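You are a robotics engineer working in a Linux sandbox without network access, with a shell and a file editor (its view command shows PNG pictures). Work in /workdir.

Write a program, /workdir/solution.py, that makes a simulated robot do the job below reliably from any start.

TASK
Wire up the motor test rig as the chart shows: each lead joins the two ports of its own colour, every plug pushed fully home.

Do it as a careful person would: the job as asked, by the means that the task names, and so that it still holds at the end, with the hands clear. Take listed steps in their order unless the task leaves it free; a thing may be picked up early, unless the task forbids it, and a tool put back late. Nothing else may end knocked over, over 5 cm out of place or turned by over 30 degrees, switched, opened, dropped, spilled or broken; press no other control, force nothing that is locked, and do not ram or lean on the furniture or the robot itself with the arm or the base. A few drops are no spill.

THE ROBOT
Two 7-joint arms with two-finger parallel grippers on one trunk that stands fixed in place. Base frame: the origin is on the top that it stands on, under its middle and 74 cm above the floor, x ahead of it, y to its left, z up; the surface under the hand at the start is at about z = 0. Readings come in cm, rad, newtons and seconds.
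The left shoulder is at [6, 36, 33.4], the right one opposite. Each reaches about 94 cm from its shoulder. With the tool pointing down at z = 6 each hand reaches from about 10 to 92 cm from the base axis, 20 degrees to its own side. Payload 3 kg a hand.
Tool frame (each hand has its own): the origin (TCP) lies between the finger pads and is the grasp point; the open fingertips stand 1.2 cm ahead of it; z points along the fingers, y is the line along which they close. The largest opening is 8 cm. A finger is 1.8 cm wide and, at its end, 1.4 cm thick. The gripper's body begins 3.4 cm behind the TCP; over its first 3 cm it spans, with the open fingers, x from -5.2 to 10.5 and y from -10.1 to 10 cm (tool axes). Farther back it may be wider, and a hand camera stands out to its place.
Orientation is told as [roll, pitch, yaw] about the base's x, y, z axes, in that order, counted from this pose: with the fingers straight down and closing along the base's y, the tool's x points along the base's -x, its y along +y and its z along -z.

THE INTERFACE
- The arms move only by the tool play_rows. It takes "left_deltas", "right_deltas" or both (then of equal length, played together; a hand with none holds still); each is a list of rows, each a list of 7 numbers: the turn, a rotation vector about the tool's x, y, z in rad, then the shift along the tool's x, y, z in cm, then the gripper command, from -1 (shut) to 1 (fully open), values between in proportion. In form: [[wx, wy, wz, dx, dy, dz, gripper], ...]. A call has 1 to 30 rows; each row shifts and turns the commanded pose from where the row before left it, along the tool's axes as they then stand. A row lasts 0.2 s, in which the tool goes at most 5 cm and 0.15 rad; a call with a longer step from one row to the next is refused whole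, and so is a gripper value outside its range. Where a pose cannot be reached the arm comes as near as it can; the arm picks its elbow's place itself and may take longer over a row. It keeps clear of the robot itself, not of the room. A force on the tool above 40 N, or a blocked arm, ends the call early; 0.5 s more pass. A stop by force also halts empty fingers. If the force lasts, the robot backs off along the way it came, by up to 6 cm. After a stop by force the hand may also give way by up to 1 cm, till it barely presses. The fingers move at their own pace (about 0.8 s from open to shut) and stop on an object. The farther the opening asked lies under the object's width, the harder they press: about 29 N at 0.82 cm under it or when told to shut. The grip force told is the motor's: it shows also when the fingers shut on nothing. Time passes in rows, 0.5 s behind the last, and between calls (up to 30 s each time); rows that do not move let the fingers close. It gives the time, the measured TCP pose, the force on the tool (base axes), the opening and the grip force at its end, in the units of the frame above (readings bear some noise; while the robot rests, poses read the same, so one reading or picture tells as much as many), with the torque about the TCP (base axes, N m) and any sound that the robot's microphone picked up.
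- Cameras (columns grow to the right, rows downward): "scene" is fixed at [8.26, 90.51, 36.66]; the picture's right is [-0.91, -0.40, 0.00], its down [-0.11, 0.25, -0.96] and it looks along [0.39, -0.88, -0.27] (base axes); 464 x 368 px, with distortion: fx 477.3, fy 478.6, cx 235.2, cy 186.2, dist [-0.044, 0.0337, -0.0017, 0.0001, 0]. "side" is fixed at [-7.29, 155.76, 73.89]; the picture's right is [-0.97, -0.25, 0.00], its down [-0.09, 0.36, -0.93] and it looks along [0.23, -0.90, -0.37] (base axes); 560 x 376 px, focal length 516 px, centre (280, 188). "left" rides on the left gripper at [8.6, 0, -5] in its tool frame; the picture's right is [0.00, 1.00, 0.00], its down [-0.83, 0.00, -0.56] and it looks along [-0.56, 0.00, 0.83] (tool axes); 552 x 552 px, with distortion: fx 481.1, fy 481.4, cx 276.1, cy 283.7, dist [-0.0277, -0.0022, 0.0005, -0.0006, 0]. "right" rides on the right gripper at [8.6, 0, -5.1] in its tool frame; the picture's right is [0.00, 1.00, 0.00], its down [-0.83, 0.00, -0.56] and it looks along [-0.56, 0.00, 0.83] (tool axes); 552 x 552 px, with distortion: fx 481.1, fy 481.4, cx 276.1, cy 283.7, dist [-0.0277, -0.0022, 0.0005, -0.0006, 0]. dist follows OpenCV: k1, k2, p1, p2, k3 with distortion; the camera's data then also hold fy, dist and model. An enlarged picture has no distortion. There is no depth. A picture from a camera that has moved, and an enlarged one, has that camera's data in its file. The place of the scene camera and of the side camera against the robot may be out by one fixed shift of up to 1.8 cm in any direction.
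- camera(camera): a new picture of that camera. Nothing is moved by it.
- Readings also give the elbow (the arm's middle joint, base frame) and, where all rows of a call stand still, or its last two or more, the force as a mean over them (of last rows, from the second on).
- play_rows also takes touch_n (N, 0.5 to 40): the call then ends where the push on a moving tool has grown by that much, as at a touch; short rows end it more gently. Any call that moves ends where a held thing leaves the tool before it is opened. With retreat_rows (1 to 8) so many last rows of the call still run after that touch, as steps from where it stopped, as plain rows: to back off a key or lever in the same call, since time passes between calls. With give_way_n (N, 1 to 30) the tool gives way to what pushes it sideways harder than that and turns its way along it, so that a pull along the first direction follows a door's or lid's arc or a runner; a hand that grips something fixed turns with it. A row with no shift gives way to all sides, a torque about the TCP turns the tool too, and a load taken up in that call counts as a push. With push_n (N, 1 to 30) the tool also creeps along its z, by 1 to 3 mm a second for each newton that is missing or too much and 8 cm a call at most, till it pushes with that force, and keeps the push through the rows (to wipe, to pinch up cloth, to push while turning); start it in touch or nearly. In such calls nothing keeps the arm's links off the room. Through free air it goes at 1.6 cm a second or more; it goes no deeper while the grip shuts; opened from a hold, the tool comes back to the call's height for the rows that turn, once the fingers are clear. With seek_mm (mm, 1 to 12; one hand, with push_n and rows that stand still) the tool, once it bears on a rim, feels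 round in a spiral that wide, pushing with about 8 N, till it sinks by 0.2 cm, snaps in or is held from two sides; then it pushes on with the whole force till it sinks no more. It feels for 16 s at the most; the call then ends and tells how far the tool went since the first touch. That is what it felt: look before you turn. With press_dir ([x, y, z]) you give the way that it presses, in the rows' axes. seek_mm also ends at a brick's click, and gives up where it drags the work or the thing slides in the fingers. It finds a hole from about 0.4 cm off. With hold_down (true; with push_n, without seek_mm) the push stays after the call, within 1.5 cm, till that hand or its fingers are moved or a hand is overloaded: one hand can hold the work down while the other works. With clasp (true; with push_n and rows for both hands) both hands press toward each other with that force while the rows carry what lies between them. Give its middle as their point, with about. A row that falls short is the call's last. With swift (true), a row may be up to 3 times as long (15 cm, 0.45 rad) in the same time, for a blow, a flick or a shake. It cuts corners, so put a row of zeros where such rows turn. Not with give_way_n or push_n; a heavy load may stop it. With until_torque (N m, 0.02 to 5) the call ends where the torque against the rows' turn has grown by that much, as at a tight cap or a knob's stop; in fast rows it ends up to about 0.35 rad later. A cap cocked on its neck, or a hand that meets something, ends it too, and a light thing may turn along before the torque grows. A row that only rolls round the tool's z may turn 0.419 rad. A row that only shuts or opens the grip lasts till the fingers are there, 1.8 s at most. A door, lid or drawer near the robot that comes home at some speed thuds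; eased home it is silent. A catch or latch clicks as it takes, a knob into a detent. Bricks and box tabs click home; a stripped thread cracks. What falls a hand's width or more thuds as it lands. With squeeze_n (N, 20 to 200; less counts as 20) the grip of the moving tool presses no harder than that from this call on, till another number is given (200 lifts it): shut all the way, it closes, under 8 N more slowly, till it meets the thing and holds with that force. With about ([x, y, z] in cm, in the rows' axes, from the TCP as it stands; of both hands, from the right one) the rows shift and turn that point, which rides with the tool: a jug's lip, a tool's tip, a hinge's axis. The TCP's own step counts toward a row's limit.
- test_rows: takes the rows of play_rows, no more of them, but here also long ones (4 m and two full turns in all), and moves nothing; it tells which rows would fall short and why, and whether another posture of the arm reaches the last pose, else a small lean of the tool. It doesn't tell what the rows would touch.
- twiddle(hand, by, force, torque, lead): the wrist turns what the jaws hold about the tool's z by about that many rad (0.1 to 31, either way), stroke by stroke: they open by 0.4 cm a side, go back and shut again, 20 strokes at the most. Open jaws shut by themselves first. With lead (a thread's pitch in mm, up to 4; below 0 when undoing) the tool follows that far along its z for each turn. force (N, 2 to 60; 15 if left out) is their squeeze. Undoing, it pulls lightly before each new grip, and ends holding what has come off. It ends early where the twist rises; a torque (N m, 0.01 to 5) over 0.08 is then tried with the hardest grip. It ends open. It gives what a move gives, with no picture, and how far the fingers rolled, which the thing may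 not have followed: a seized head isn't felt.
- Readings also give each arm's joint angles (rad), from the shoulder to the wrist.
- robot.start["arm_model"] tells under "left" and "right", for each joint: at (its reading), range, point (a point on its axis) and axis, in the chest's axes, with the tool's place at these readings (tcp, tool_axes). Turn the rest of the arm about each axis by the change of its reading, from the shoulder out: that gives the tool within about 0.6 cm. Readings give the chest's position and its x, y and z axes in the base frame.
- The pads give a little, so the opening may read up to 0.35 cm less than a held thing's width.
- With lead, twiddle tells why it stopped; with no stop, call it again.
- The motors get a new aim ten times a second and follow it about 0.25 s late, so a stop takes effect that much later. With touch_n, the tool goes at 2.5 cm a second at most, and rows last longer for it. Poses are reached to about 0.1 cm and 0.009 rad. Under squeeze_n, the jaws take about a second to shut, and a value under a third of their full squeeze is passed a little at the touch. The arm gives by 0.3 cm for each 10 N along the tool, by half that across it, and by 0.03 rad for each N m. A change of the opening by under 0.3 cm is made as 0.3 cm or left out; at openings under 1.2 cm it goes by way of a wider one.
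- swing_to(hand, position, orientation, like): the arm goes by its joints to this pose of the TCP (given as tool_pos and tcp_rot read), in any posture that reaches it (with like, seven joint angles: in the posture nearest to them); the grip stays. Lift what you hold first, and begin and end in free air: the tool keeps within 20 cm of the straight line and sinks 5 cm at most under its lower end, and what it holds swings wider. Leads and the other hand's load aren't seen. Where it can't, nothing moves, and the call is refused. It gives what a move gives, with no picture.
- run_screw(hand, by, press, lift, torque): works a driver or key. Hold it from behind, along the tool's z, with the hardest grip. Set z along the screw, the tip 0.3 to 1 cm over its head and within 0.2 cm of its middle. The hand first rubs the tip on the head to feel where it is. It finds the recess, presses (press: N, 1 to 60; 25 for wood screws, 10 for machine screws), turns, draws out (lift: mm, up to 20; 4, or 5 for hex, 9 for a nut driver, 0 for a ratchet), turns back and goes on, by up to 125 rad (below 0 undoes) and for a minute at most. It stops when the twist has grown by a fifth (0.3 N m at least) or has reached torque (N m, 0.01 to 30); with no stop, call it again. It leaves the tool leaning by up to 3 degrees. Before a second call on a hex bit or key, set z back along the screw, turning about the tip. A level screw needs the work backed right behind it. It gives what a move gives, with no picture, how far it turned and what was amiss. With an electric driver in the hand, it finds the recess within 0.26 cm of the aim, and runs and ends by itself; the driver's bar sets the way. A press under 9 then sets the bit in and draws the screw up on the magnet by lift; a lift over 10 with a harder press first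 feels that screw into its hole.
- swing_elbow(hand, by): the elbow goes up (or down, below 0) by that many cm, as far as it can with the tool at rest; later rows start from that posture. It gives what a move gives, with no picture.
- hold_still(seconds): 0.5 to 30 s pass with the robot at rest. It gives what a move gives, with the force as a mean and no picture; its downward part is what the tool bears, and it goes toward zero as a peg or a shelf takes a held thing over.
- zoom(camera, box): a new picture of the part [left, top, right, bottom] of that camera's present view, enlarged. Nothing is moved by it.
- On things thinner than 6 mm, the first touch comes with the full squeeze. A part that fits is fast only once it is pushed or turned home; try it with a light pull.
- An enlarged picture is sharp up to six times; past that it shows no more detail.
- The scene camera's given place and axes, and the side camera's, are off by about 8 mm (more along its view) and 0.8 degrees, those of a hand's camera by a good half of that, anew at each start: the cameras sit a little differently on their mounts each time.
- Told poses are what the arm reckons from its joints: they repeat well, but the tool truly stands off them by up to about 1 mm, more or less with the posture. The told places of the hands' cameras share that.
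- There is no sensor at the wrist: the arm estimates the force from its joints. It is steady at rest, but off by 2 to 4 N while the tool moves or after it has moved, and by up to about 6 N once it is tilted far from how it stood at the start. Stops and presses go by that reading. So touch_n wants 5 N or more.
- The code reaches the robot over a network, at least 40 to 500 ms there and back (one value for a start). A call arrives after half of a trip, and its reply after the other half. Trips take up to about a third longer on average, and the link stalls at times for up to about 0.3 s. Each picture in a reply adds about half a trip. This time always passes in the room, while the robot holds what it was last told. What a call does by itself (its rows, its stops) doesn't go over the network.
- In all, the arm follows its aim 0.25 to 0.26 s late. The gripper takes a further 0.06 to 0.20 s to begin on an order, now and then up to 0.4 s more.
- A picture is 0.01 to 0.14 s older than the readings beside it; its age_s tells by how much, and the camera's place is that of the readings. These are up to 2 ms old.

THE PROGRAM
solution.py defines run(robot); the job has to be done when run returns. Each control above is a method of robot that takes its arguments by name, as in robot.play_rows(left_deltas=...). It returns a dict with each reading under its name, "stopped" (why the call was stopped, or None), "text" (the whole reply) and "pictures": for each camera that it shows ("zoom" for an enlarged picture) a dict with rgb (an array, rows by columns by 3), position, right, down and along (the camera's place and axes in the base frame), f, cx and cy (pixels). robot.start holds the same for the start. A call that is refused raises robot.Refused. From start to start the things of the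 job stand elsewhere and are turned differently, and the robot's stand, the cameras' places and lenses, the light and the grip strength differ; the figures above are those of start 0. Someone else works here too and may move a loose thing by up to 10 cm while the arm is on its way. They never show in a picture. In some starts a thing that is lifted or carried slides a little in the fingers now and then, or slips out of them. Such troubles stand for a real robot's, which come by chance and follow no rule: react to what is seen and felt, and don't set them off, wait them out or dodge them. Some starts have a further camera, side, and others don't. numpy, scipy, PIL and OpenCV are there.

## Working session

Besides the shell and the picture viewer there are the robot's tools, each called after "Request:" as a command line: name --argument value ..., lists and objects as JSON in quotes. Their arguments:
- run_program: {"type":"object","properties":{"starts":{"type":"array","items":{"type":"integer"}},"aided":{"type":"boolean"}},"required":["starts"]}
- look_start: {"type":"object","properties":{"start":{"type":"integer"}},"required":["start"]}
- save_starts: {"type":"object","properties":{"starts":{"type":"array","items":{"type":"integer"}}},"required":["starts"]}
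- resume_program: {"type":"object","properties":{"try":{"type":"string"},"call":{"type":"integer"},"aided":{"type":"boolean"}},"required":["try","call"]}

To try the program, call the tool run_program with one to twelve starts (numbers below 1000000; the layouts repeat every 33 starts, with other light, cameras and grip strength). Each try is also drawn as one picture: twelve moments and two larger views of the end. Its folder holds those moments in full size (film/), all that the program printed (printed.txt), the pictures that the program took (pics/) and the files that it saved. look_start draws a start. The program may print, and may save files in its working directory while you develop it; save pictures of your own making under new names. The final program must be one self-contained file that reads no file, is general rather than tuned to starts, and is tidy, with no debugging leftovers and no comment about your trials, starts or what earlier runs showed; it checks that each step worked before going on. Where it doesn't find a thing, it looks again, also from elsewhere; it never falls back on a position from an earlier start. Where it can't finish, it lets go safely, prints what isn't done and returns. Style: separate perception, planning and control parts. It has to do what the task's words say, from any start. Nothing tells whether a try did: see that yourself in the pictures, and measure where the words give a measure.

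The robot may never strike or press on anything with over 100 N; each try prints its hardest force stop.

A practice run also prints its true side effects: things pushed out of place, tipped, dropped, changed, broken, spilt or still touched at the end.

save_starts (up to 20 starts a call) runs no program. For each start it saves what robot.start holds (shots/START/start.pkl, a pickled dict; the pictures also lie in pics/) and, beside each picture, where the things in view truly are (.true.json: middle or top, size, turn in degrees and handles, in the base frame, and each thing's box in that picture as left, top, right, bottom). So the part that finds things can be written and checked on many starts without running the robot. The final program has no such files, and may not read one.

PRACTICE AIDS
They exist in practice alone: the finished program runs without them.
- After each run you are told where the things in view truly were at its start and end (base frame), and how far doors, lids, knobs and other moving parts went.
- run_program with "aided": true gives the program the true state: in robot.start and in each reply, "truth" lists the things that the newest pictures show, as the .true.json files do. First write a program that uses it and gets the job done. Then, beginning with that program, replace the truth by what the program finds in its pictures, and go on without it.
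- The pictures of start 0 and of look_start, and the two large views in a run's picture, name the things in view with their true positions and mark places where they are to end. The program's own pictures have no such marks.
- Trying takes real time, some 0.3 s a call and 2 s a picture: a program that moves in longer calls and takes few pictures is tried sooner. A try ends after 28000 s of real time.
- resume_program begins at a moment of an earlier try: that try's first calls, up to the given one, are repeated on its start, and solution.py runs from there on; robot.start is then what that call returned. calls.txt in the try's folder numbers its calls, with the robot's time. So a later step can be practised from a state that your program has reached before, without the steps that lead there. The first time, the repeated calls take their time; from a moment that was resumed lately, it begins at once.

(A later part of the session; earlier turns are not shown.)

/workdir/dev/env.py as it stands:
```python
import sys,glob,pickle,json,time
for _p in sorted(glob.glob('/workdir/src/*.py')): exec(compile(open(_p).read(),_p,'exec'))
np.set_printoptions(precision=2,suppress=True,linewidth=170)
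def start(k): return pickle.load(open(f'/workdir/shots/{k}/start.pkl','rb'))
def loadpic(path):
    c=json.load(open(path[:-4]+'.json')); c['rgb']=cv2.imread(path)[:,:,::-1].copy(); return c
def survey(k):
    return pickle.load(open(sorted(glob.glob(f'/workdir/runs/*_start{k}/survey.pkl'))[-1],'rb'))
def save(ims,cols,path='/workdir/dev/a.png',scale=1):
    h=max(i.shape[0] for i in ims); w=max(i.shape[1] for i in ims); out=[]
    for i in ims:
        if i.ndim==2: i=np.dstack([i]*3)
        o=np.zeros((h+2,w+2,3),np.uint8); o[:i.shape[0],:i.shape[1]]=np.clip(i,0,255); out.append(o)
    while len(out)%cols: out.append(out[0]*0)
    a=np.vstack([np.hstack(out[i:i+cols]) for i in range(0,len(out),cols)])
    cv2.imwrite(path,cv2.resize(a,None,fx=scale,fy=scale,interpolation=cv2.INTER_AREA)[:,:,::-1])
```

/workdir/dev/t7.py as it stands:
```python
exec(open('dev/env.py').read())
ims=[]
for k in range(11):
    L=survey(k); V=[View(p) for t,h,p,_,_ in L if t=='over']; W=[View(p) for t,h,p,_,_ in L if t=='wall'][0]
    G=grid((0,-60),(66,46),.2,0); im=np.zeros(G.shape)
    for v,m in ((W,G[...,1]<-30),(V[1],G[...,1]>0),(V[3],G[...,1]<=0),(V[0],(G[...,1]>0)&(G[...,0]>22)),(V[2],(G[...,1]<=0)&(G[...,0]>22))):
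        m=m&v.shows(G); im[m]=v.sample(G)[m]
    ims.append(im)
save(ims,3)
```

Request:
run_program --starts '[22,23,24,25,26,27,28,29,30,31,32]' --aided true

```text
start 22: the program ran to its end; ended at 61 s after 46 calls; force stops 0; side effects: none; picture: runs/025_start22/film.png
truly, at the start (base frame, cm): red lead middle [42.9, 30.6, 0.3]; red plug middle [42.3, 22.7, 0.6], turned -166.0 degrees; red plug middle [46.6, 23.6, 0.6], turned -166.0 degrees; black lead middle [33.0, 30.2, 0.3]; black plug middle [31.2, 22.4, 0.6], turned -175.0 degrees; black plug middle [35.6, 22.7, 0.6], turned -174.0 degrees; blue lead middle [42.3, -28.4, 0.3]; blue plug middle [39.4, -20.9, 0.6], turned -173.0 degrees; blue plug middle [43.8, -20.5, 0.6], turned -174.0 degrees; yellow lead middle [32.1, -27.9, 0.3]; yellow plug middle [30.0, -20.3, 0.6], turned -178.0 degrees; yellow plug middle [34.4, -20.3, 0.6], turned -178.0 degrees; orange lead middle [19.1, -25.5, 0.3]; orange plug middle [17.8, -17.6, 0.6], turned 175.0 degrees; orange plug middle [22.2, -18.1, 0.6], turned 175.0 degrees; white lead middle [26.3, 33.3, 0.3]
truly, at the end (base frame, cm): red lead middle [42.9, 30.6, 0.3]; red plug middle [42.3, 22.7, 0.6], turned -166.0 degrees; red plug middle [46.6, 23.6, 0.6], turned -166.0 degrees; black lead middle [33.0, 30.2, 0.3]; black plug middle [31.2, 22.4, 0.6], turned -175.0 degrees; black plug middle [35.6, 22.7, 0.6], turned -174.0 degrees; blue lead middle [42.3, -28.4, 0.3]; blue plug middle [39.4, -20.9, 0.6], turned -173.0 degrees; blue plug middle [43.8, -20.5, 0.6], turned -174.0 degrees; yellow lead middle [32.1, -27.9, 0.3]; yellow plug middle [30.0, -20.3, 0.6], turned -178.0 degrees; yellow plug middle [34.4, -20.3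, 0.6], turned -178.0 degrees; orange lead middle [19.1, -25.5, 0.3]; orange plug middle [17.8, -17.6, 0.6], turned 175.0 degrees; orange plug middle [22.2, -18.1, 0.6], turned 175.0 degrees; white lead middle [26.3, 33.3, 0.3]

start 23: the program ran to its end; ended at 55 s after 46 calls; force stops 0; side effects: none; picture: runs/025_start23/film.png
truly, at the start (base frame, cm): red lead middle [42.0, 32.1, 0.3]; red plug middle [39.8, 24.5, 0.6], turned -178.0 degrees; red plug middle [44.2, 24.4, 0.6], turned -178.0 degrees; black lead middle [34.4, 32.7, 0.3]; black plug middle [31.9, 25.1, 0.6], turned 180.0 degrees; black plug middle [36.3, 25.0, 0.6], turned -180.0 degrees; blue lead middle [46.7, -21.1, 0.3]; blue plug middle [41.9, -14.8, 0.6], turned -151.0 degrees; blue plug middle [45.9, -13.1, 0.6], turned -151.0 degrees; yellow lead middle [34.5, -27.0, 0.3]; yellow plug middle [30.3, -20.3, 0.6], turned -162.0 degrees; yellow plug middle [34.5, -19.0, 0.6], turned -162.0 degrees; orange lead middle [24.3, -23.1, 0.3]; orange plug middle [20.8, -15.9, 0.6], turned -168.0 degrees; orange plug middle [25.1, -15.1, 0.6], turned -168.0 degrees; white lead middle [13.7, 18.2, 0.3]
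truly, at the end (base frame, cm): red lead middle [42.0, 32.1, 0.3]; red plug middle [39.8, 24.5, 0.6], turned -178.0 degrees; red plug middle [44.2, 24.4, 0.6], turned -178.0 degrees; black lead middle [34.4, 32.7, 0.3]; black plug middle [31.9, 25.1, 0.6], turned 180.0 degrees; black plug middle [36.3, 25.0, 0.6], turned -180.0 degrees; blue lead middle [46.7, -21.1, 0.3]; blue plug middle [41.9, -14.8, 0.6], turned -151.0 degrees; blue plug middle [45.9, -13.1, 0.6], turned -151.0 degrees; yellow lead middle [34.5, -27.0, 0.3]; yellow plug middle [30.3, -20.3, 0.6], turned -162.0 degrees; yellow plug middle [34.5, -19.0, 0.6], turned -162.0 degrees; orange lead middle [24.3, -23.1, 0.3]; orange plug middle [20.8, -15.9, 0.6], turned -168.0 degrees; orange plug middle [25.1, -15.1, 0.6], turned -168.0 degrees; white lead middle [13.7, 18.2, 0.3]

start 24: the program ran to its end; ended at 58 s after 46 calls; force stops 0; side effects: none; picture: runs/025_start24/film.png
truly, at the start (base frame, cm): red lead middle [47.4, 33.0, 0.3]; red plug middle [42.1, 27.2, 0.6], turned 66.0 degrees; red plug middle [46.1, 25.2, 0.6], turned 155.0 degrees; black lead middle [41.1, 28.3, 0.3]; black plug middle [35.7, 22.4, 0.6], turned 155.0 degrees; black plug middle [39.6, 20.4, 0.6], turned 156.0 degrees; blue lead middle [44.7, -24.3, 0.3]; blue plug middle [40.2, -17.7, 0.6], turned -159.0 degrees; blue plug middle [44.3, -16.3, 0.6], turned -160.0 degrees; yellow lead middle [30.4, -25.0, 0.3]; yellow plug middle [30.1, -17.0, 0.6], turned 168.0 degrees; yellow plug middle [34.4, -18.0, 0.6], turned 168.0 degrees; orange lead middle [11.3, -18.2, 0.3]; orange plug middle [11.6, -10.2, 0.6], turned 164.0 degrees; orange plug middle [15.8, -11.6, 0.6], turned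 164.0 degrees; white lead middle [20.8, 30.9, 0.3]
truly, at the end (base frame, cm): red lead middle [47.4, 33.0, 0.3]; red plug middle [42.1, 27.2, 0.6], turned 66.0 degrees; red plug middle [46.1, 25.2, 0.6], turned 155.0 degrees; black lead middle [41.1, 28.3, 0.3]; black plug middle [35.7, 22.4, 0.6], turned 155.0 degrees; black plug middle [39.6, 20.4, 0.6], turned 156.0 degrees; blue lead middle [44.7, -24.3, 0.3]; blue plug middle [40.2, -17.7, 0.6], turned -159.0 degrees; blue plug middle [44.3, -16.3, 0.6], turned -160.0 degrees; yellow lead middle [30.4, -25.0, 0.3]; yellow plug middle [30.1, -17.0, 0.6], turned 168.0 degrees; yellow plug middle [34.4, -18.0, 0.6], turned 168.0 degrees; orange lead middle [11.3, -18.2, 0.3]; orange plug middle [11.6, -10.2, 0.6], turned 164.0 degrees; orange plug middle [15.8, -11.6, 0.6], turned 164.0 degrees; white lead middle [20.8, 30.9, 0.3]

start 25: the program ran to its end; ended at 56 s after 46 calls; force stops 0; side effects: none; picture: runs/025_start25/film.png
truly, at the start (base frame, cm): red lead middle [41.6, 27.8, 0.3]; red plug middle [40.6, 19.9, 0.6], turned -169.0 degrees; red plug middle [45.0, 20.6, 0.6], turned -169.0 degrees; black lead middle [34.3, 28.4, 0.3]; black plug middle [31.2, 21.1, 0.6], turned 174.0 degrees; black plug middle [35.6, 20.5, 0.6], turned 175.0 degrees; blue lead middle [44.3, -34.4, 0.3]; blue plug middle [39.5, -28.0, 0.6], turned -157.0 degrees; blue plug middle [43.7, -26.5, 0.6], turned -158.0 degrees; yellow lead middle [33.1, -30.1, 0.3]; yellow plug middle [30.2, -22.7, 0.6], turned -173.0 degrees; yellow plug middle [34.6, -22.3, 0.6], turned -173.0 degrees; orange lead middle [20.2, -23.2, 0.3]; orange plug middle [19.9, -15.2, 0.6], turned 168.0 degrees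; orange plug middle [24.2, -16.2, 0.6], turned 168.0 degrees; white lead middle [15.9, 19.5, 0.3]
truly, at the end (base frame, cm): red lead middle [41.6, 27.8, 0.3]; red plug middle [40.6, 19.9, 0.6], turned -169.0 degrees; red plug middle [45.0, 20.6, 0.6], turned -169.0 degrees; black lead middle [34.3, 28.4, 0.3]; black plug middle [31.2, 21.1, 0.6], turned 174.0 degrees; black plug middle [35.6, 20.5, 0.6], turned 175.0 degrees; blue lead middle [44.3, -34.4, 0.3]; blue plug middle [39.5, -28.0, 0.6], turned -157.0 degrees; blue plug middle [43.7, -26.5, 0.6], turned -158.0 degrees; yellow lead middle [33.1, -30.1, 0.3]; yellow plug middle [30.2, -22.7, 0.6], turned -173.0 degrees; yellow plug middle [34.6, -22.3, 0.6], turned -173.0 degrees; orange lead middle [20.2, -23.2, 0.3]; orange plug middle [19.9, -15.2, 0.6], turned 168.0 degrees; orange plug middle [24.2, -16.2, 0.6], turned 168.0 degrees; white lead middle [15.9, 19.5, 0.3]

start 26: the program ran to its end; ended at 54 s after 46 calls; force stops 0; side effects: none; picture: runs/025_start26/film.png
truly, at the start (base frame, cm): red lead middle [45.1, 33.6, 0.3]; red plug middle [44.6, 25.7, 0.6], turned -166.0 degrees; red plug middle [48.9, 26.6, 0.6], turned -166.0 degrees; black lead middle [35.3, 30.0, 0.3]; black plug middle [31.7, 22.9, 0.6], turned 171.0 degrees; black plug middle [36.0, 22.1, 0.6], turned 172.0 degrees; blue lead middle [40.2, -24.1, 0.3]; blue plug middle [40.0, -16.1, 0.6], turned 168.0 degrees; blue plug middle [44.2, -17.2, 0.6], turned 167.0 degrees; yellow lead middle [32.1, -26.3, 0.3]; yellow plug middle [31.8, -18.3, 0.6], turned 167.0 degrees; yellow plug middle [36.1, -19.4, 0.6], turned 167.0 degrees; orange lead middle [21.5, -18.4, 0.3]; orange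 plug middle [16.1, -12.6, 0.6], turned -152.0 degrees; orange plug middle [20.0, -10.6, 0.6], turned -152.0 degrees; white lead middle [19.7, 25.2, 0.3]
truly, at the end (base frame, cm): red lead middle [45.1, 33.6, 0.3]; red plug middle [44.6, 25.7, 0.6], turned -166.0 degrees; red plug middle [48.9, 26.6, 0.6], turned -166.0 degrees; black lead middle [35.3, 30.0, 0.3]; black plug middle [31.7, 22.9, 0.6], turned 171.0 degrees; black plug middle [36.0, 22.1, 0.6], turned 172.0 degrees; blue lead middle [40.2, -24.1, 0.3]; blue plug middle [40.0, -16.1, 0.6], turned 168.0 degrees; blue plug middle [44.2, -17.2, 0.6], turned 167.0 degrees; yellow lead middle [32.1, -26.3, 0.3]; yellow plug middle [31.8, -18.3, 0.6], turned 167.0 degrees; yellow plug middle [36.1, -19.4, 0.6], turned 167.0 degrees; orange lead middle [21.5, -18.4, 0.3]; orange plug middle [16.1, -12.6, 0.6], turned -152.0 degrees; orange plug middle [20.0, -10.6, 0.6], turned -152.0 degrees; white lead middle [19.7, 25.2, 0.3]

start 27: the program ran to its end; ended at 61 s after 46 calls; force stops 0; side effects: none; picture: runs/025_start27/film.png
truly, at the start (base frame, cm): red lead middle [39.4, 31.8, 0.3]; red plug middle [40.6, 23.9, 0.6], turned -149.0 degrees; red plug middle [44.6, 25.9, 0.6], turned -157.0 degrees; black lead middle [37.2, 33.8, 0.4]; black plug middle [31.6, 28.0, 0.6], turned -39.0 degrees; black plug middle [35.6, 26.0, 0.6], turned -3.0 degrees; blue lead middle [39.2, -23.3, 0.5]; blue plug middle [39.3, -15.6, 0.6], turned 161.0 degrees; blue plug middle [43.7, -16.4, 0.6], turned 161.0 degrees; yellow lead middle [34.4, -27.2, 0.4]; yellow plug middle [30.5, -20.1, 0.6], turned -160.0 degrees; yellow plug middle [34.1, -19.6, 0.6], turned 112.0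 degrees; orange lead middle [24.4, -10.4, 0.5]; orange plug middle [18.7, -4.9, 0.6], turned -145.0 degrees; orange plug middle [22.5, -2.7, 0.6], turned -147.0 degrees; white lead middle [21.9, 22.2, 0.3]
truly, at the end (base frame, cm): red lead middle [39.4, 31.8, 0.3]; red plug middle [40.6, 23.9, 0.6], turned -149.0 degrees; red plug middle [44.6, 25.9, 0.6], turned -157.0 degrees; black lead middle [37.2, 33.8, 0.4]; black plug middle [31.6, 28.0, 0.6], turned -39.0 degrees; black plug middle [35.6, 26.0, 0.6], turned -3.0 degrees; blue lead middle [39.2, -23.3, 0.5]; blue plug middle [39.3, -15.6, 0.6], turned 161.0 degrees; blue plug middle [43.7, -16.4, 0.6], turned 161.0 degrees; yellow lead middle [34.4, -27.2, 0.4]; yellow plug middle [30.5, -20.1, 0.6], turned -160.0 degrees; yellow plug middle [34.1, -19.6, 0.6], turned 112.0 degrees; orange lead middle [24.4, -10.4, 0.5]; orange plug middle [18.7, -4.9, 0.6], turned -145.0 degrees; orange plug middle [22.5, -2.7, 0.6], turned -147.0 degrees; white lead middle [21.9, 22.2, 0.3]

start 28: the program ran to its end; ended at 52 s after 46 calls; force stops 0; side effects: none; picture: runs/025_start28/film.png
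truly, at the start (base frame, cm): red lead middle [40.9, 32.2, 0.3]; red plug middle [39.1, 24.5, 0.6], turned -175.0 degrees; red plug middle [43.5, 24.7, 0.6], turned -175.0 degrees; black lead middle [33.2, 32.0, 0.3]; black plug middle [31.2, 24.2, 0.6], turned -177.0 degrees; black plug middle [35.6, 24.4, 0.6], turned -176.0 degrees; blue lead middle [41.8, -22.8, 0.3]; blue plug middle [42.7, -14.9, 0.6], turned 160.0 degrees; blue plug middle [46.7, -16.6, 0.6], turned 159.0 degrees; yellow lead middle [33.3, -28.2, 0.3]; yellow plug middle [33.5, -20.3, 0.6], turned 164.0 degrees; yellow plug middle [37.7, -21.6, 0.6], turned 164.0 degrees; orange lead middle [20.0, -16.6, 0.3]; orange plug middle [16.9, -9.2, 0.6], turned -171.0 degrees; orange plug middle [21.3, -8.7, 0.6], turned -172.0 degrees; white lead middle [21.7, 34.1, 0.3]
truly, at the end (base frame, cm): red lead middle [40.9, 32.2, 0.3]; red plug middle [39.1, 24.5, 0.6], turned -175.0 degrees; red plug middle [43.5, 24.7, 0.6], turned -175.0 degrees; black lead middle [33.2, 32.0, 0.3]; black plug middle [31.2, 24.2, 0.6], turned -177.0 degrees; black plug middle [35.6, 24.4, 0.6], turned -176.0 degrees; blue lead middle [41.8, -22.8, 0.3]; blue plug middle [42.7, -14.9, 0.6], turned 160.0 degrees; blue plug middle [46.7, -16.6, 0.6], turned 159.0 degrees; yellow lead middle [33.3, -28.2, 0.3]; yellow plug middle [33.5, -20.3, 0.6], turned 164.0 degrees; yellow plug middle [37.7, -21.6, 0.6], turned 164.0 degrees; orange lead middle [20.0, -16.6, 0.3]; orange plug middle [16.9, -9.2, 0.6], turned -171.0 degrees; orange plug middle [21.3, -8.7, 0.6], turned -172.0 degrees; white lead middle [21.7, 34.1, 0.3]

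start 29: the program ran to its end; ended at 52 s after 46 calls; force stops 0; side effects: none; picture: runs/025_start29/film.png
truly, at the start (base frame, cm): red lead middle [42.9, 25.3, 0.3]; red plug middle [44.1, 17.4, 0.6], turned -154.0 degrees; red plug middle [48.1, 19.2, 0.6], turned -154.0 degrees; black lead middle [36.7, 31.3, 0.3]; black plug middle [34.4, 23.6, 0.6], turned -179.0 degrees; black plug middle [38.8, 23.6, 0.6], turned -179.0 degrees; blue lead middle [53.5, -19.8, 0.3]; blue plug middle [47.3, -14.7, 0.6], turned -143.0 degrees; blue plug middle [50.9, -12.2, 0.6], turned -144.0 degrees; yellow lead middle [37.1, -22.3, 0.3]; yellow plug middle [34.8, -14.7, 0.6], turned -177.0 degrees; yellow plug middle [39.2, -14.6, 0.6], turned -177.0 degrees; orange lead middle [30.8, -24.9, 0.3]; orange plug middle [24.7, -19.8, 0.6], turned -144.0 degrees; orange plug middle [28.3, -17.3, 0.6], turned -144.0 degrees; white lead middle [24.2, 31.5, 0.3]
truly, at the end (base frame, cm): red lead middle [42.9, 25.3, 0.3]; red plug middle [44.1, 17.4, 0.6], turned -154.0 degrees; red plug middle [48.1, 19.2, 0.6], turned -154.0 degrees; black lead middle [36.7, 31.3, 0.3]; black plug middle [34.4, 23.6, 0.6], turned -179.0 degrees; black plug middle [38.8, 23.6, 0.6], turned -179.0 degrees; blue lead middle [53.5, -19.8, 0.3]; blue plug middle [47.3, -14.7, 0.6], turned -143.0 degrees; blue plug middle [50.9, -12.2, 0.6], turned -144.0 degrees; yellow lead middle [37.1, -22.3, 0.3]; yellow plug middle [34.8, -14.7, 0.6], turned -177.0 degrees; yellow plug middle [39.2, -14.6, 0.6], turned -177.0 degrees; orange lead middle [30.8, -24.9, 0.3]; orange plug middle [24.7, -19.8, 0.6], turned -144.0 degrees; orange plug middle [28.3, -17.3,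 0.6], turned -144.0 degrees; white lead middle [24.2, 31.5, 0.3]

start 30: the program ran to its end; ended at 62 s after 46 calls; force stops 0; side effects: none; picture: runs/025_start30/film.png
truly, at the start (base frame, cm): red lead middle [45.9, 28.4, 0.3]; red plug middle [41.0, 22.2, 0.6], turned 160.0 degrees; red plug middle [45.0, 20.5, 0.6], turned 160.0 degrees; black lead middle [32.3, 32.5, 0.3]; black plug middle [31.8, 24.5, 0.6], turned -167.0 degrees; black plug middle [36.1, 25.4, 0.6], turned -166.0 degrees; blue lead middle [42.7, -23.9, 0.3]; blue plug middle [39.5, -16.6, 0.6], turned -170.0 degrees; blue plug middle [43.8, -16.0, 0.6], turned -171.0 degrees; yellow lead middle [34.3, -23.5, 0.3]; yellow plug middle [31.4, -16.1, 0.6], turned -173.0 degrees; yellow plug middle [35.8, -15.7, 0.6], turned -173.0 degrees; orange lead middle [21.2, -24.2, 0.3]; orange plug middle [20.4, -16.3, 0.6], turned 172.0 degrees; orange plug middle [24.7, -17.0, 0.6], turned 172.0 degrees; white lead middle [23.3, 19.4, 0.3]
truly, at the end (base frame, cm): red lead middle [45.9, 28.4, 0.3]; red plug middle [41.0, 22.2, 0.6], turned 160.0 degrees; red plug middle [45.0, 20.5, 0.6], turned 160.0 degrees; black lead middle [32.3, 32.5, 0.3]; black plug middle [31.8, 24.5, 0.6], turned -167.0 degrees; black plug middle [36.1, 25.4, 0.6], turned -166.0 degrees; blue lead middle [42.7, -23.9, 0.3]; blue plug middle [39.5, -16.6, 0.6], turned -170.0 degrees; blue plug middle [43.8, -16.0, 0.6], turned -171.0 degrees; yellow lead middle [34.3, -23.5, 0.3]; yellow plug middle [31.4, -16.1, 0.6], turned -173.0 degrees; yellow plug middle [35.8, -15.7, 0.6], turned -173.0 degrees; orange lead middle [21.2, -24.2, 0.3]; orange plug middle [20.4, -16.3, 0.6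], turned 172.0 degrees; orange plug middle [24.7, -17.0, 0.6], turned 172.0 degrees; white lead middle [23.3, 19.4, 0.3]

start 31: the program ran to its end; ended at 62 s after 46 calls; force stops 0; side effects: none; picture: runs/025_start31/film.png
truly, at the start (base frame, cm): red lead middle [40.0, 28.2, 0.3]; red plug middle [38.9, 20.3, 0.6], turned -128.0 degrees; red plug middle [43.2, 20.9, 0.6], turned -170.0 degrees; black lead middle [33.8, 34.9, 0.3]; black plug middle [32.6, 27.1, 0.6], turned -172.0 degrees; black plug middle [36.9, 27.6, 0.6], turned 8.0 degrees; blue lead middle [38.9, -29.8, 0.3]; blue plug middle [39.0, -21.9, 0.6], turned 165.0 degrees; blue plug middle [43.2, -23.1, 0.6], turned 165.0 degrees; yellow lead middle [33.4, -26.4, 0.3]; yellow plug middle [31.1, -18.8, 0.6], turned -178.0 degrees; yellow plug middle [35.5, -18.7, 0.6], turned -178.0 degrees; orange lead middle [12.0, -18.1, 0.3]; orange plug middle [11.0, -10.3, 0.6], turned 173.0 degrees; orange plug middle [15.3, -10.9, 0.6], turned 173.0 degrees; white lead middle [23.8, 29.0, 0.3]
truly, at the end (base frame, cm): red lead middle [40.0, 28.2, 0.3]; red plug middle [38.9, 20.3, 0.6], turned -128.0 degrees; red plug middle [43.2, 20.9, 0.6], turned -170.0 degrees; black lead middle [33.8, 34.9, 0.3]; black plug middle [32.6, 27.1, 0.6], turned -172.0 degrees; black plug middle [36.9, 27.6, 0.6], turned 8.0 degrees; blue lead middle [38.9, -29.8, 0.3]; blue plug middle [39.0, -21.9, 0.6], turned 165.0 degrees; blue plug middle [43.2, -23.1, 0.6], turned 165.0 degrees; yellow lead middle [33.4, -26.4, 0.3]; yellow plug middle [31.1, -18.8, 0.6], turned -178.0 degrees; yellow plug middle [35.5, -18.7, 0.6], turned -178.0 degrees; orange lead middle [12.0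, -18.1, 0.3]; orange plug middle [11.0, -10.3, 0.6], turned 173.0 degrees; orange plug middle [15.3, -10.9, 0.6], turned 173.0 degrees; white lead middle [23.8, 29.0, 0.3]

start 32: the program ran to its end; ended at 54 s after 46 calls; force stops 0; side effects: none; picture: runs/025_start32/film.png
truly, at the start (base frame, cm): red lead middle [42.2, 28.4, 0.3]; red plug middle [40.3, 20.7, 0.6], turned -175.0 degrees; red plug middle [44.7, 20.9, 0.6], turned -175.0 degrees; black lead middle [36.1, 34.7, 0.3]; black plug middle [33.8, 27.0, 0.6], turned -179.0 degrees; black plug middle [38.2, 27.0, 0.6], turned -178.0 degrees; blue lead middle [44.4, -25.9, 0.3]; blue plug middle [41.6, -18.5, 0.6], turned -173.0 degrees; blue plug middle [46.0, -18.1, 0.6], turned -174.0 degrees; yellow lead middle [32.2, -23.0, 0.3]; yellow plug middle [32.7, -15.1, 0.6], turned 162.0 degrees; yellow plug middle [36.8, -16.5, 0.6], turned 162.0 degrees; orange lead middle [23.0, -28.0, 0.3]; orange plug middle [19.1, -21.0, 0.6], turned -165.0 degrees; orange plug middle [23.4, -20.0, 0.6], turned -165.0 degrees; white lead middle [28.4, 28.5, 0.3]
truly, at the end (base frame, cm): red lead middle [42.2, 28.4, 0.3]; red plug middle [40.3, 20.7, 0.6], turned -175.0 degrees; red plug middle [44.7, 20.9, 0.6], turned -175.0 degrees; black lead middle [36.1, 34.7, 0.3]; black plug middle [33.8, 27.0, 0.6], turned -179.0 degrees; black plug middle [38.2, 27.0, 0.6], turned -178.0 degrees; blue lead middle [44.4, -25.9, 0.3]; blue plug middle [41.6, -18.5, 0.6], turned -173.0 degrees; blue plug middle [46.0, -18.1, 0.6], turned -174.0 degrees; yellow lead middle [32.2, -23.0, 0.3]; yellow plug middle [32.7, -15.1, 0.6], turned 162.0 degrees; yellow plug middle [36.8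, -16.5, 0.6], turned 162.0 degrees; orange lead middle [23.0, -28.0, 0.3]; orange plug middle [19.1, -21.0, 0.6], turned -165.0 degrees; orange plug middle [23.4, -20.0, 0.6], turned -165.0 degrees; white lead middle [28.4, 28.5, 0.3]
```

```bash
cd /workdir && sed -i 's/range(11)/range(11,33)/; s/save(ims,3)/save(ims,4,scale=.8)/' dev/t7.py && python3 dev/t7.py
```

```text
(no output)
```

View /workdir/dev/a.png

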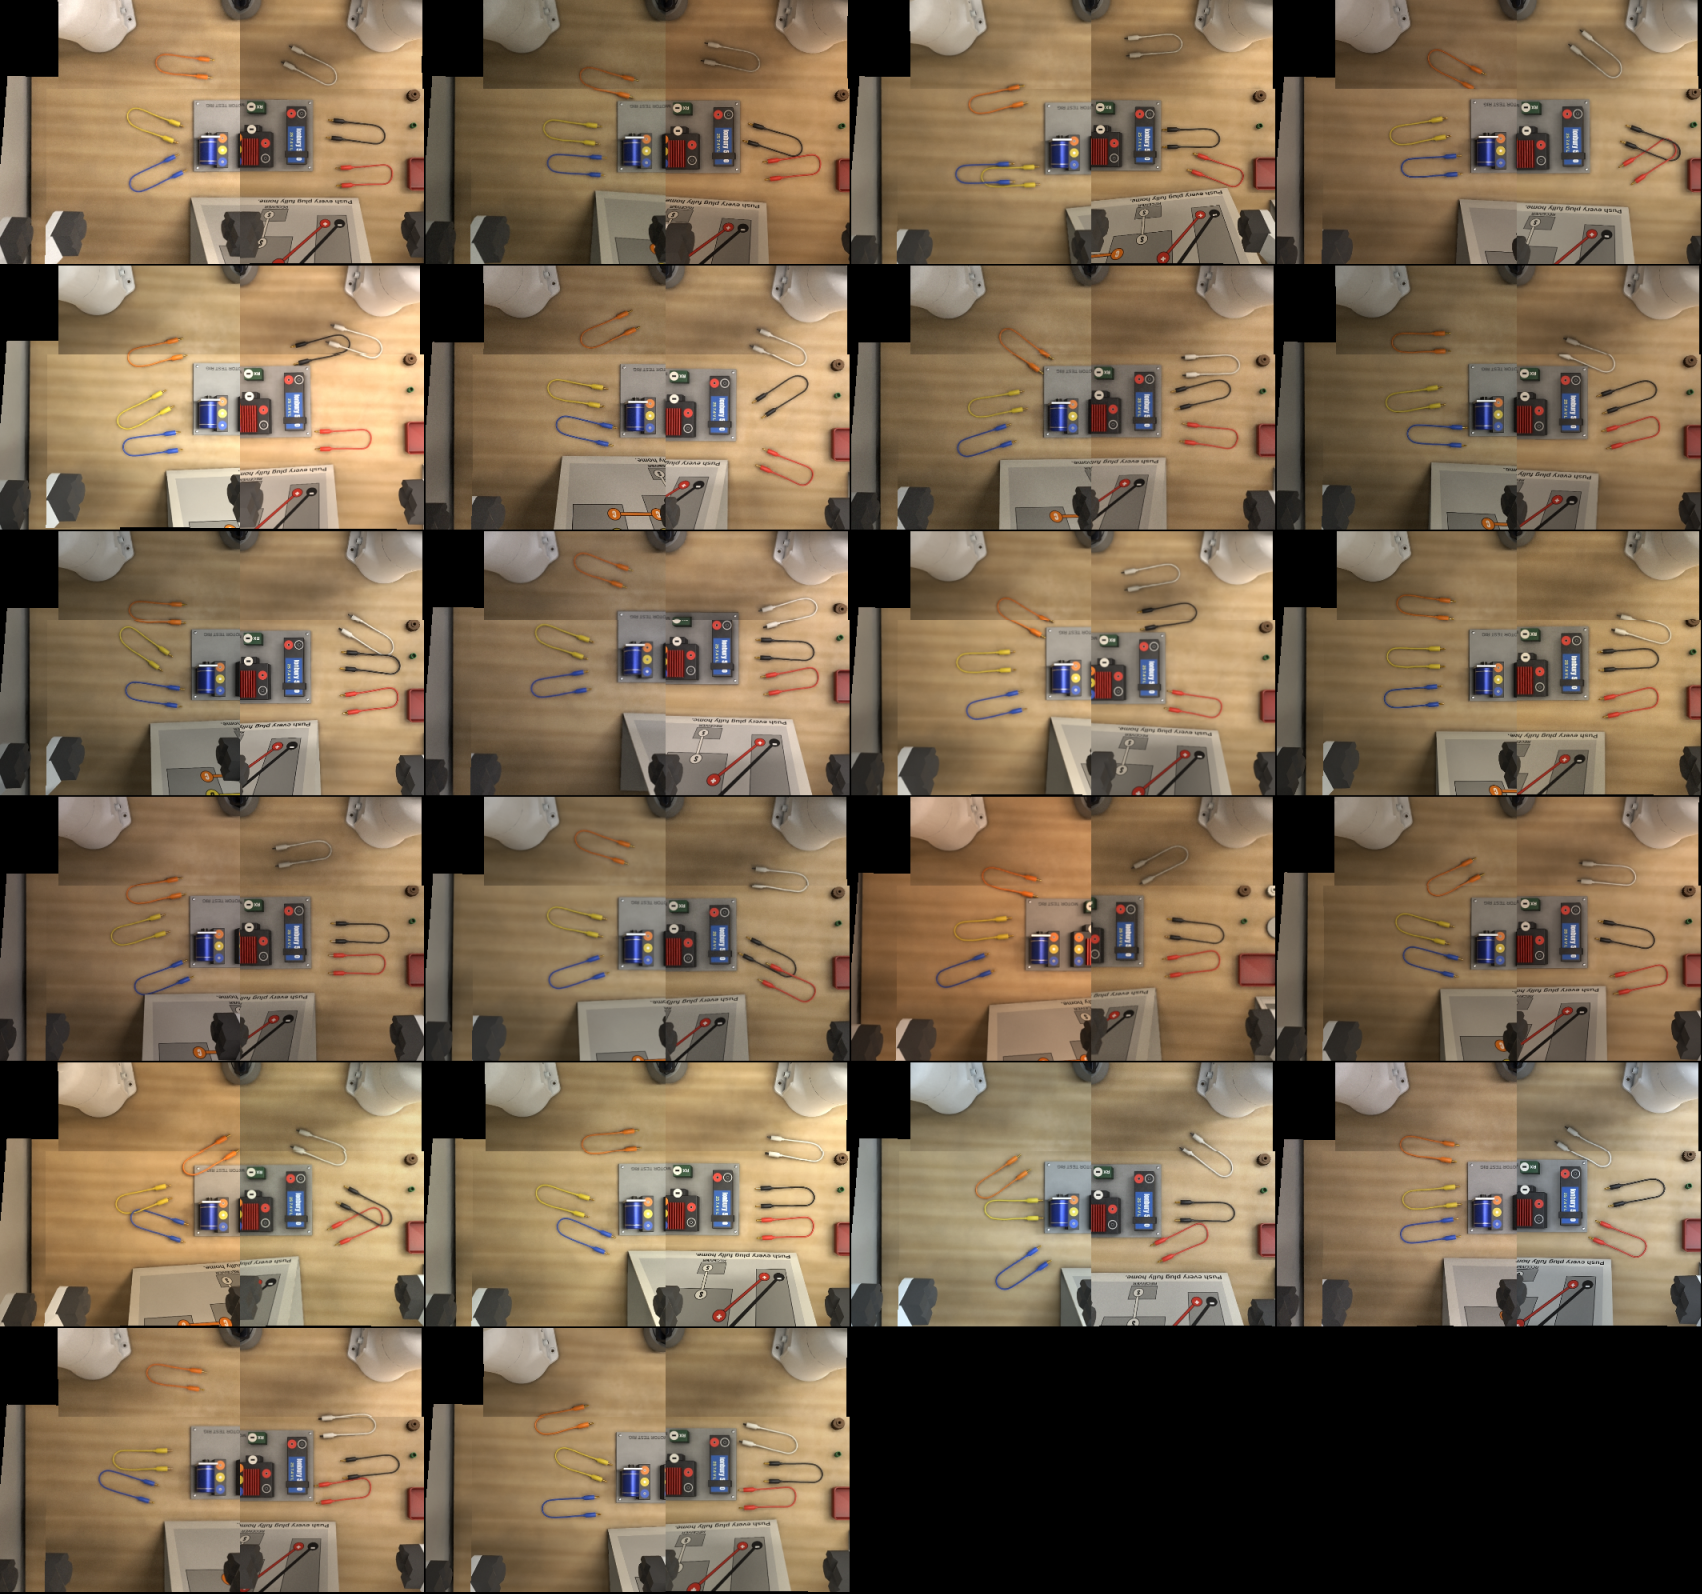

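```bash
cd /workdir; ls -la . src dev; cat src/a_geometry.py src/b_things.py src/c_vision.py
```

```text
.:
total 56
drwxr-xr-x  8 agent agent  4096 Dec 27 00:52 .
drwxr-xr-x 22 root  root   4096 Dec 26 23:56 ..
drwxr-xr-x  2 agent agent  4096 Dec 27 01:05 dev
drwxr-xr-x  2 agent agent  4096 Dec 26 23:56 pics
drwxr-xr-x 53 agent agent  4096 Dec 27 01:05 runs
drwxr-xr-x 35 agent agent  4096 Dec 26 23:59 shots
-rw-r--r--  1 agent agent 23445 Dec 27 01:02 solution.py
drwxr-xr-x  2 agent agent  4096 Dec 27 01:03 src
drwxr-xr-x  3 agent agent  4096 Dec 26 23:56 start0

dev:
total 13640
drwxr-xr-x 2 agent agent    4096 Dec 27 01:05 .
drwxr-xr-x 8 agent agent    4096 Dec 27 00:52 ..
-rw-r--r-- 1 agent agent 3357145 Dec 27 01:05 a.png
-rw-r--r-- 1 agent agent 1779171 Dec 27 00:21 b.png
-rw-r--r-- 1 agent agent     618 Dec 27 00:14 ba0.pkl
-rw-r--r-- 1 agent agent    2822 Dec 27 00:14 ba0.py
-rw-r--r-- 1 agent agent    1806 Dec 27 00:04 base.py
-rw-r--r-- 1 agent agent     176 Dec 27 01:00 build.py
-rw-r--r-- 1 agent agent    1161 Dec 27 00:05 cam.py
-rw-r--r-- 1 agent agent     997 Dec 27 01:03 env.py
-rw-r--r-- 1 agent agent    1401 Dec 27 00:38 kin.py
-rw-r--r-- 1 agent agent    1671 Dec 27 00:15 kin0.py
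-rwxr-xr-x 1 agent agent     228 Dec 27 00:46 last.sh
-rw-r--r-- 1 agent agent    3746 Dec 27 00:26 lib1.py
-rw-r--r-- 1 agent agent    7232 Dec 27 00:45 lib2.py
-rw-r--r-- 1 agent agent     509 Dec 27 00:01 m.py
-rw-r--r-- 1 agent agent 3222057 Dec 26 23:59 m0.png
-rw-r--r-- 1 agent agent 3112771 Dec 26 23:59 m1.png
-rw-r--r-- 1 agent agent 2380531 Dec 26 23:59 m2.png
-rw-r--r-- 1 agent agent     863 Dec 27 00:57 maps.py
-rw-r--r-- 1 agent agent     674 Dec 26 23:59 mont.py
-rw-r--r-- 1 agent agent     718 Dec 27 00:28 t1.py
-rw-r--r-- 1 agent agent     681 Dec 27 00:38 t2.py
-rw-r--r-- 1 agent agent    1394 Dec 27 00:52 t3.py
-rw-r--r-- 1 agent agent    1283 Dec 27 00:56 t4.py
-rw-r--r-- 1 agent agent     752 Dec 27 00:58 t5.py
-rw-r--r-- 1 agent agent     515 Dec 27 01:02 t6.py
-rw-r--r-- 1 agent agent     452 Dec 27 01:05 t7.py
-rw-r--r-- 1 agent agent     984 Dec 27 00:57 truths.py
-rw-r--r-- 1 agent agent    2050 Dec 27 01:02 x_survey.py

src:
total 40
drwxr-xr-x 2 agent agent 4096 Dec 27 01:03 .
drwxr-xr-x 8 agent agent 4096 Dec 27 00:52 ..
-rw-r--r-- 1 agent agent 2715 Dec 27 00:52 a_geometry.py
-rw-r--r-- 1 agent agent 2094 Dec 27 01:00 b_things.py
-rw-r--r-- 1 agent agent 2398 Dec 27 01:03 c_vision.py
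-rw-r--r-- 1 agent agent 6480 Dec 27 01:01 e_arm.py
-rw-r--r-- 1 agent agent 6505 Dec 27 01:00 f_room.py
-rw-r--r-- 1 agent agent 3593 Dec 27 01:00 h_control.py
import itertools

import cv2
import numpy as np
from scipy.optimize import least_squares
from scipy.spatial.transform import Rotation

# =============================================================================
# Geometry (cm, rad; a pose is a 4 x 4 matrix, and most helpers take stacks)
# =============================================================================

DEG = np.pi / 180
UP = np.array([0.0, 0.0, 1.0])
TOOL_DOWN = np.diag([-1.0, 1.0, -1.0])
HANDS = ("left", "right")


class Trouble(Exception):
    """A step did not work out; the job decides how to go on."""


def other(hand):
    return "left" if hand == "right" else "right"


def unit(v):
    v = np.asarray(v, float)
    return v / np.maximum(np.linalg.norm(v, axis=-1, keepdims=True), 1e-9)


def length(v):
    return np.linalg.norm(v, axis=-1)


def flat(angle):
    """The level unit vector at this angle from the base's x."""
    return np.array([np.cos(angle), np.sin(angle), 0.0])


def make_pose(position=(0, 0, 0), axes=np.eye(3)):
    pose = np.eye(4)
    pose[:3, :3], pose[:3, 3] = axes, position
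    return pose


def turn(axis, angle):
    return make_pose(axes=Rotation.from_euler(axis, angle).as_matrix())


def tool_pose(position, yaw, pitch=0.0, roll=0.0):
    """Yaw 0 has the hand's camera toward the robot; pitch over 0 lifts the camera."""
    return make_pose(position, Rotation.from_euler("xyz", [roll, pitch, yaw]).as_matrix() @ TOOL_DOWN)


def shifted(pose, by):
    pose = np.array(pose)
    pose[..., :3, 3] += by
    return pose


def backed(pose, by):
    """The pose drawn back along its own z."""
    return shifted(pose, -by * pose[..., :3, 2])


def apply(pose, points):
    return np.asarray(points, float) @ np.swapaxes(pose[..., :3, :3], -1, -2) + (
        pose[..., None, :3, 3] if np.ndim(points) > 1 else pose[..., :3, 3])


def inverse(pose):
    return np.linalg.inv(pose)


def angle_between(a, b):
    return Rotation.from_matrix(a[:3, :3].T @ b[:3, :3]).magnitude()


def straight(a, b, step, turn_step=0.1):
    """Poses from a (left out) to b, on a line and about one axis."""
    spin = Rotation.from_matrix(b[:3, :3] @ a[:3, :3].T).as_rotvec()
    shift = b[:3, 3] - a[:3, 3]
    count = int(np.ceil(max(length(shift) / step, length(spin) / turn_step, 1e-3)))
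    return np.array([make_pose(a[:3, 3] + s * shift, Rotation.from_rotvec(s * spin).as_matrix() @ a[:3, :3])
                     for s in np.arange(1, count + 1) / count])


def box_distance(points, low, high):
    """Signed distance from points to an axis-parallel box."""
    outside = np.maximum(np.subtract(low, points), np.subtract(points, high))
    return length(np.maximum(outside, 0)) + np.minimum(outside.max(-1), 0)
# =============================================================================
# The things of the job
# =============================================================================

CABLE_LENGTH = 22.0
DISC_RADIUS = 1.07

# The ports' usual colours and their places on the rig, whose origin lies on the table.
PORTS = [("blue", (2.83, -5.94, 2.65)), ("yellow", (0, -5.94, 2.65)), ("orange", (-2.83, -5.94, 2.65)),
         ("blue", (2.83, 0, 2.65)), ("yellow", (0, 0, 2.65)), ("orange", (-2.83, 0, 2.65)),
         ("black", (2.12, 6.65, 2.65)), ("red", (-1.52, 6.65, 2.65)), ("white", (-4.84, 3.33, 2.65)),
         ("white", (-10.37, 3.02, 2.15)), ("red", (-8.57, 12.87, 2.98)), ("black", (-8.57, 15.28, 2.98))]
PORT_PLACES = np.array([place for _, place in PORTS])

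# Low and high corners of the rig's parts.
RIG_PLATE = ((-12.7, -12.2, 0), (5.2, 17.8, 0.5))
RIG_PARTS = [((-4.2, -7.2, 0), (4.2, -4.7, 2.65)),      # motor terminals
             ((-3.0, -11.4, 0), (4.1, -7.2, 4.1)),      # motor
             ((-4.4, -11.9, 0), (-2.7, -7.2, 4.5)),     # motor mount
             ((-4.3, -1.2, 0), (4.2, 7.9, 2.65)),       # controller
             ((-5.9, 1.5, 0), (-4.2, 5.1, 2.65)),       # its signal socket
             ((-2.4, 1.5, 0), (3.8, 5.2, 3.25)),        # its heat sink
             ((-11.6, 1.8, 0), (-8.9, 6.1, 2.15)),      # receiver
             ((-10.4, 11.6, 0), (3.9, 16.7, 3.1))]      # battery

CHART_WIDTH, CHART_HEIGHT, CHART_DEPTH, CHART_LEAN = 42.0, 26.5, 19.5, 25 * DEG


class PlugShape:
    """A plug's measures back from its tip. Its frame lies at the tip, with z along the pin
    and x along the wide side of a flat blade."""

    def __init__(self, colour):
        self.keyed = colour == "white"
        self.pin, self.radius = (0.92, 0.6) if self.keyed else (1.38, 0.55)
        self.pin_radius = 0.125 if self.keyed else 0.2
        self.shoulder = self.pin + 2.47
        self.neck = self.shoulder + 0.43
        self.end = self.neck + 0.43

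    @staticmethod
    def points(poses, *behind):
        return apply(poses, [(0, 0, -s) for s in behind])
# =============================================================================
# Perception
# =============================================================================

class View:
    """A picture with its camera. mount corrects the told place of a hand's camera."""

    def __init__(self, picture, mount=np.eye(4)):
        axes = np.column_stack([picture["right"], picture["down"], picture["along"]])
        self.told = make_pose(picture["position"], Rotation.from_matrix(axes).as_matrix())
        self.pose = self.told @ mount
        self.image = np.ascontiguousarray(picture["rgb"], np.float32)
        self.focal = np.array([picture["f"], picture.get("fy", picture["f"])])
        self.centre = np.array([picture["cx"], picture["cy"]])
        self.dist = picture.get("dist", (0, 0, 0, 0, 0))

    def project(self, points):
        local = (np.asarray(points, float) - self.pose[:3, 3]) @ self.pose[:3, :3]
        depth = np.maximum(local[..., 2], 1e-3)
        x, y = local[..., 0] / depth, local[..., 1] / depth
        k1, k2, p1, p2, k3 = self.dist
        r2 = np.minimum(x * x + y * y, 1.5)
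        radial = 1 + r2 * (k1 + r2 * (k2 + r2 * k3))
        bent = np.stack([x * radial + 2 * p1 * x * y + p2 * (r2 + 2 * x * x),
                         y * radial + 2 * p2 * x * y + p1 * (r2 + 2 * y * y)], -1)
        return np.clip(bent * self.focal + self.centre, -1e4, 1e4)

    def shows(self, points, border=2):
        pixels = self.project(points)
        return ((pixels > border) & (pixels < np.array(self.image.shape[1::-1]) - 1 - border)).all(-1)

    def sample(self, points, image=None):
        """The picture's (or another image's) values where the points appear."""
        image = self.image if image is None else image
        pixels = self.project(points).astype(np.float32).reshape(-1, 2)
        padded = np.resize(pixels, (len(pixels) // 512 + 1, 512, 2))
        values = cv2.remap(image, padded, None, cv2.INTER_LINEAR, borderMode=cv2.BORDER_REPLICATE)
        return values.reshape(-1, *image.shape[2:])[:len(pixels)].reshape(np.shape(points)[:-1] + image.shape[2:])


def grid(low, high, step, height):
    """Points on a level plane; x grows with the rows and y with the columns."""
    x, y = np.meshgrid(np.arange(low[0], high[0], step), np.arange(low[1], high[1], step), indexing="ij")
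    return np.stack([x, y, np.full_like(x, height, float)], -1)
```

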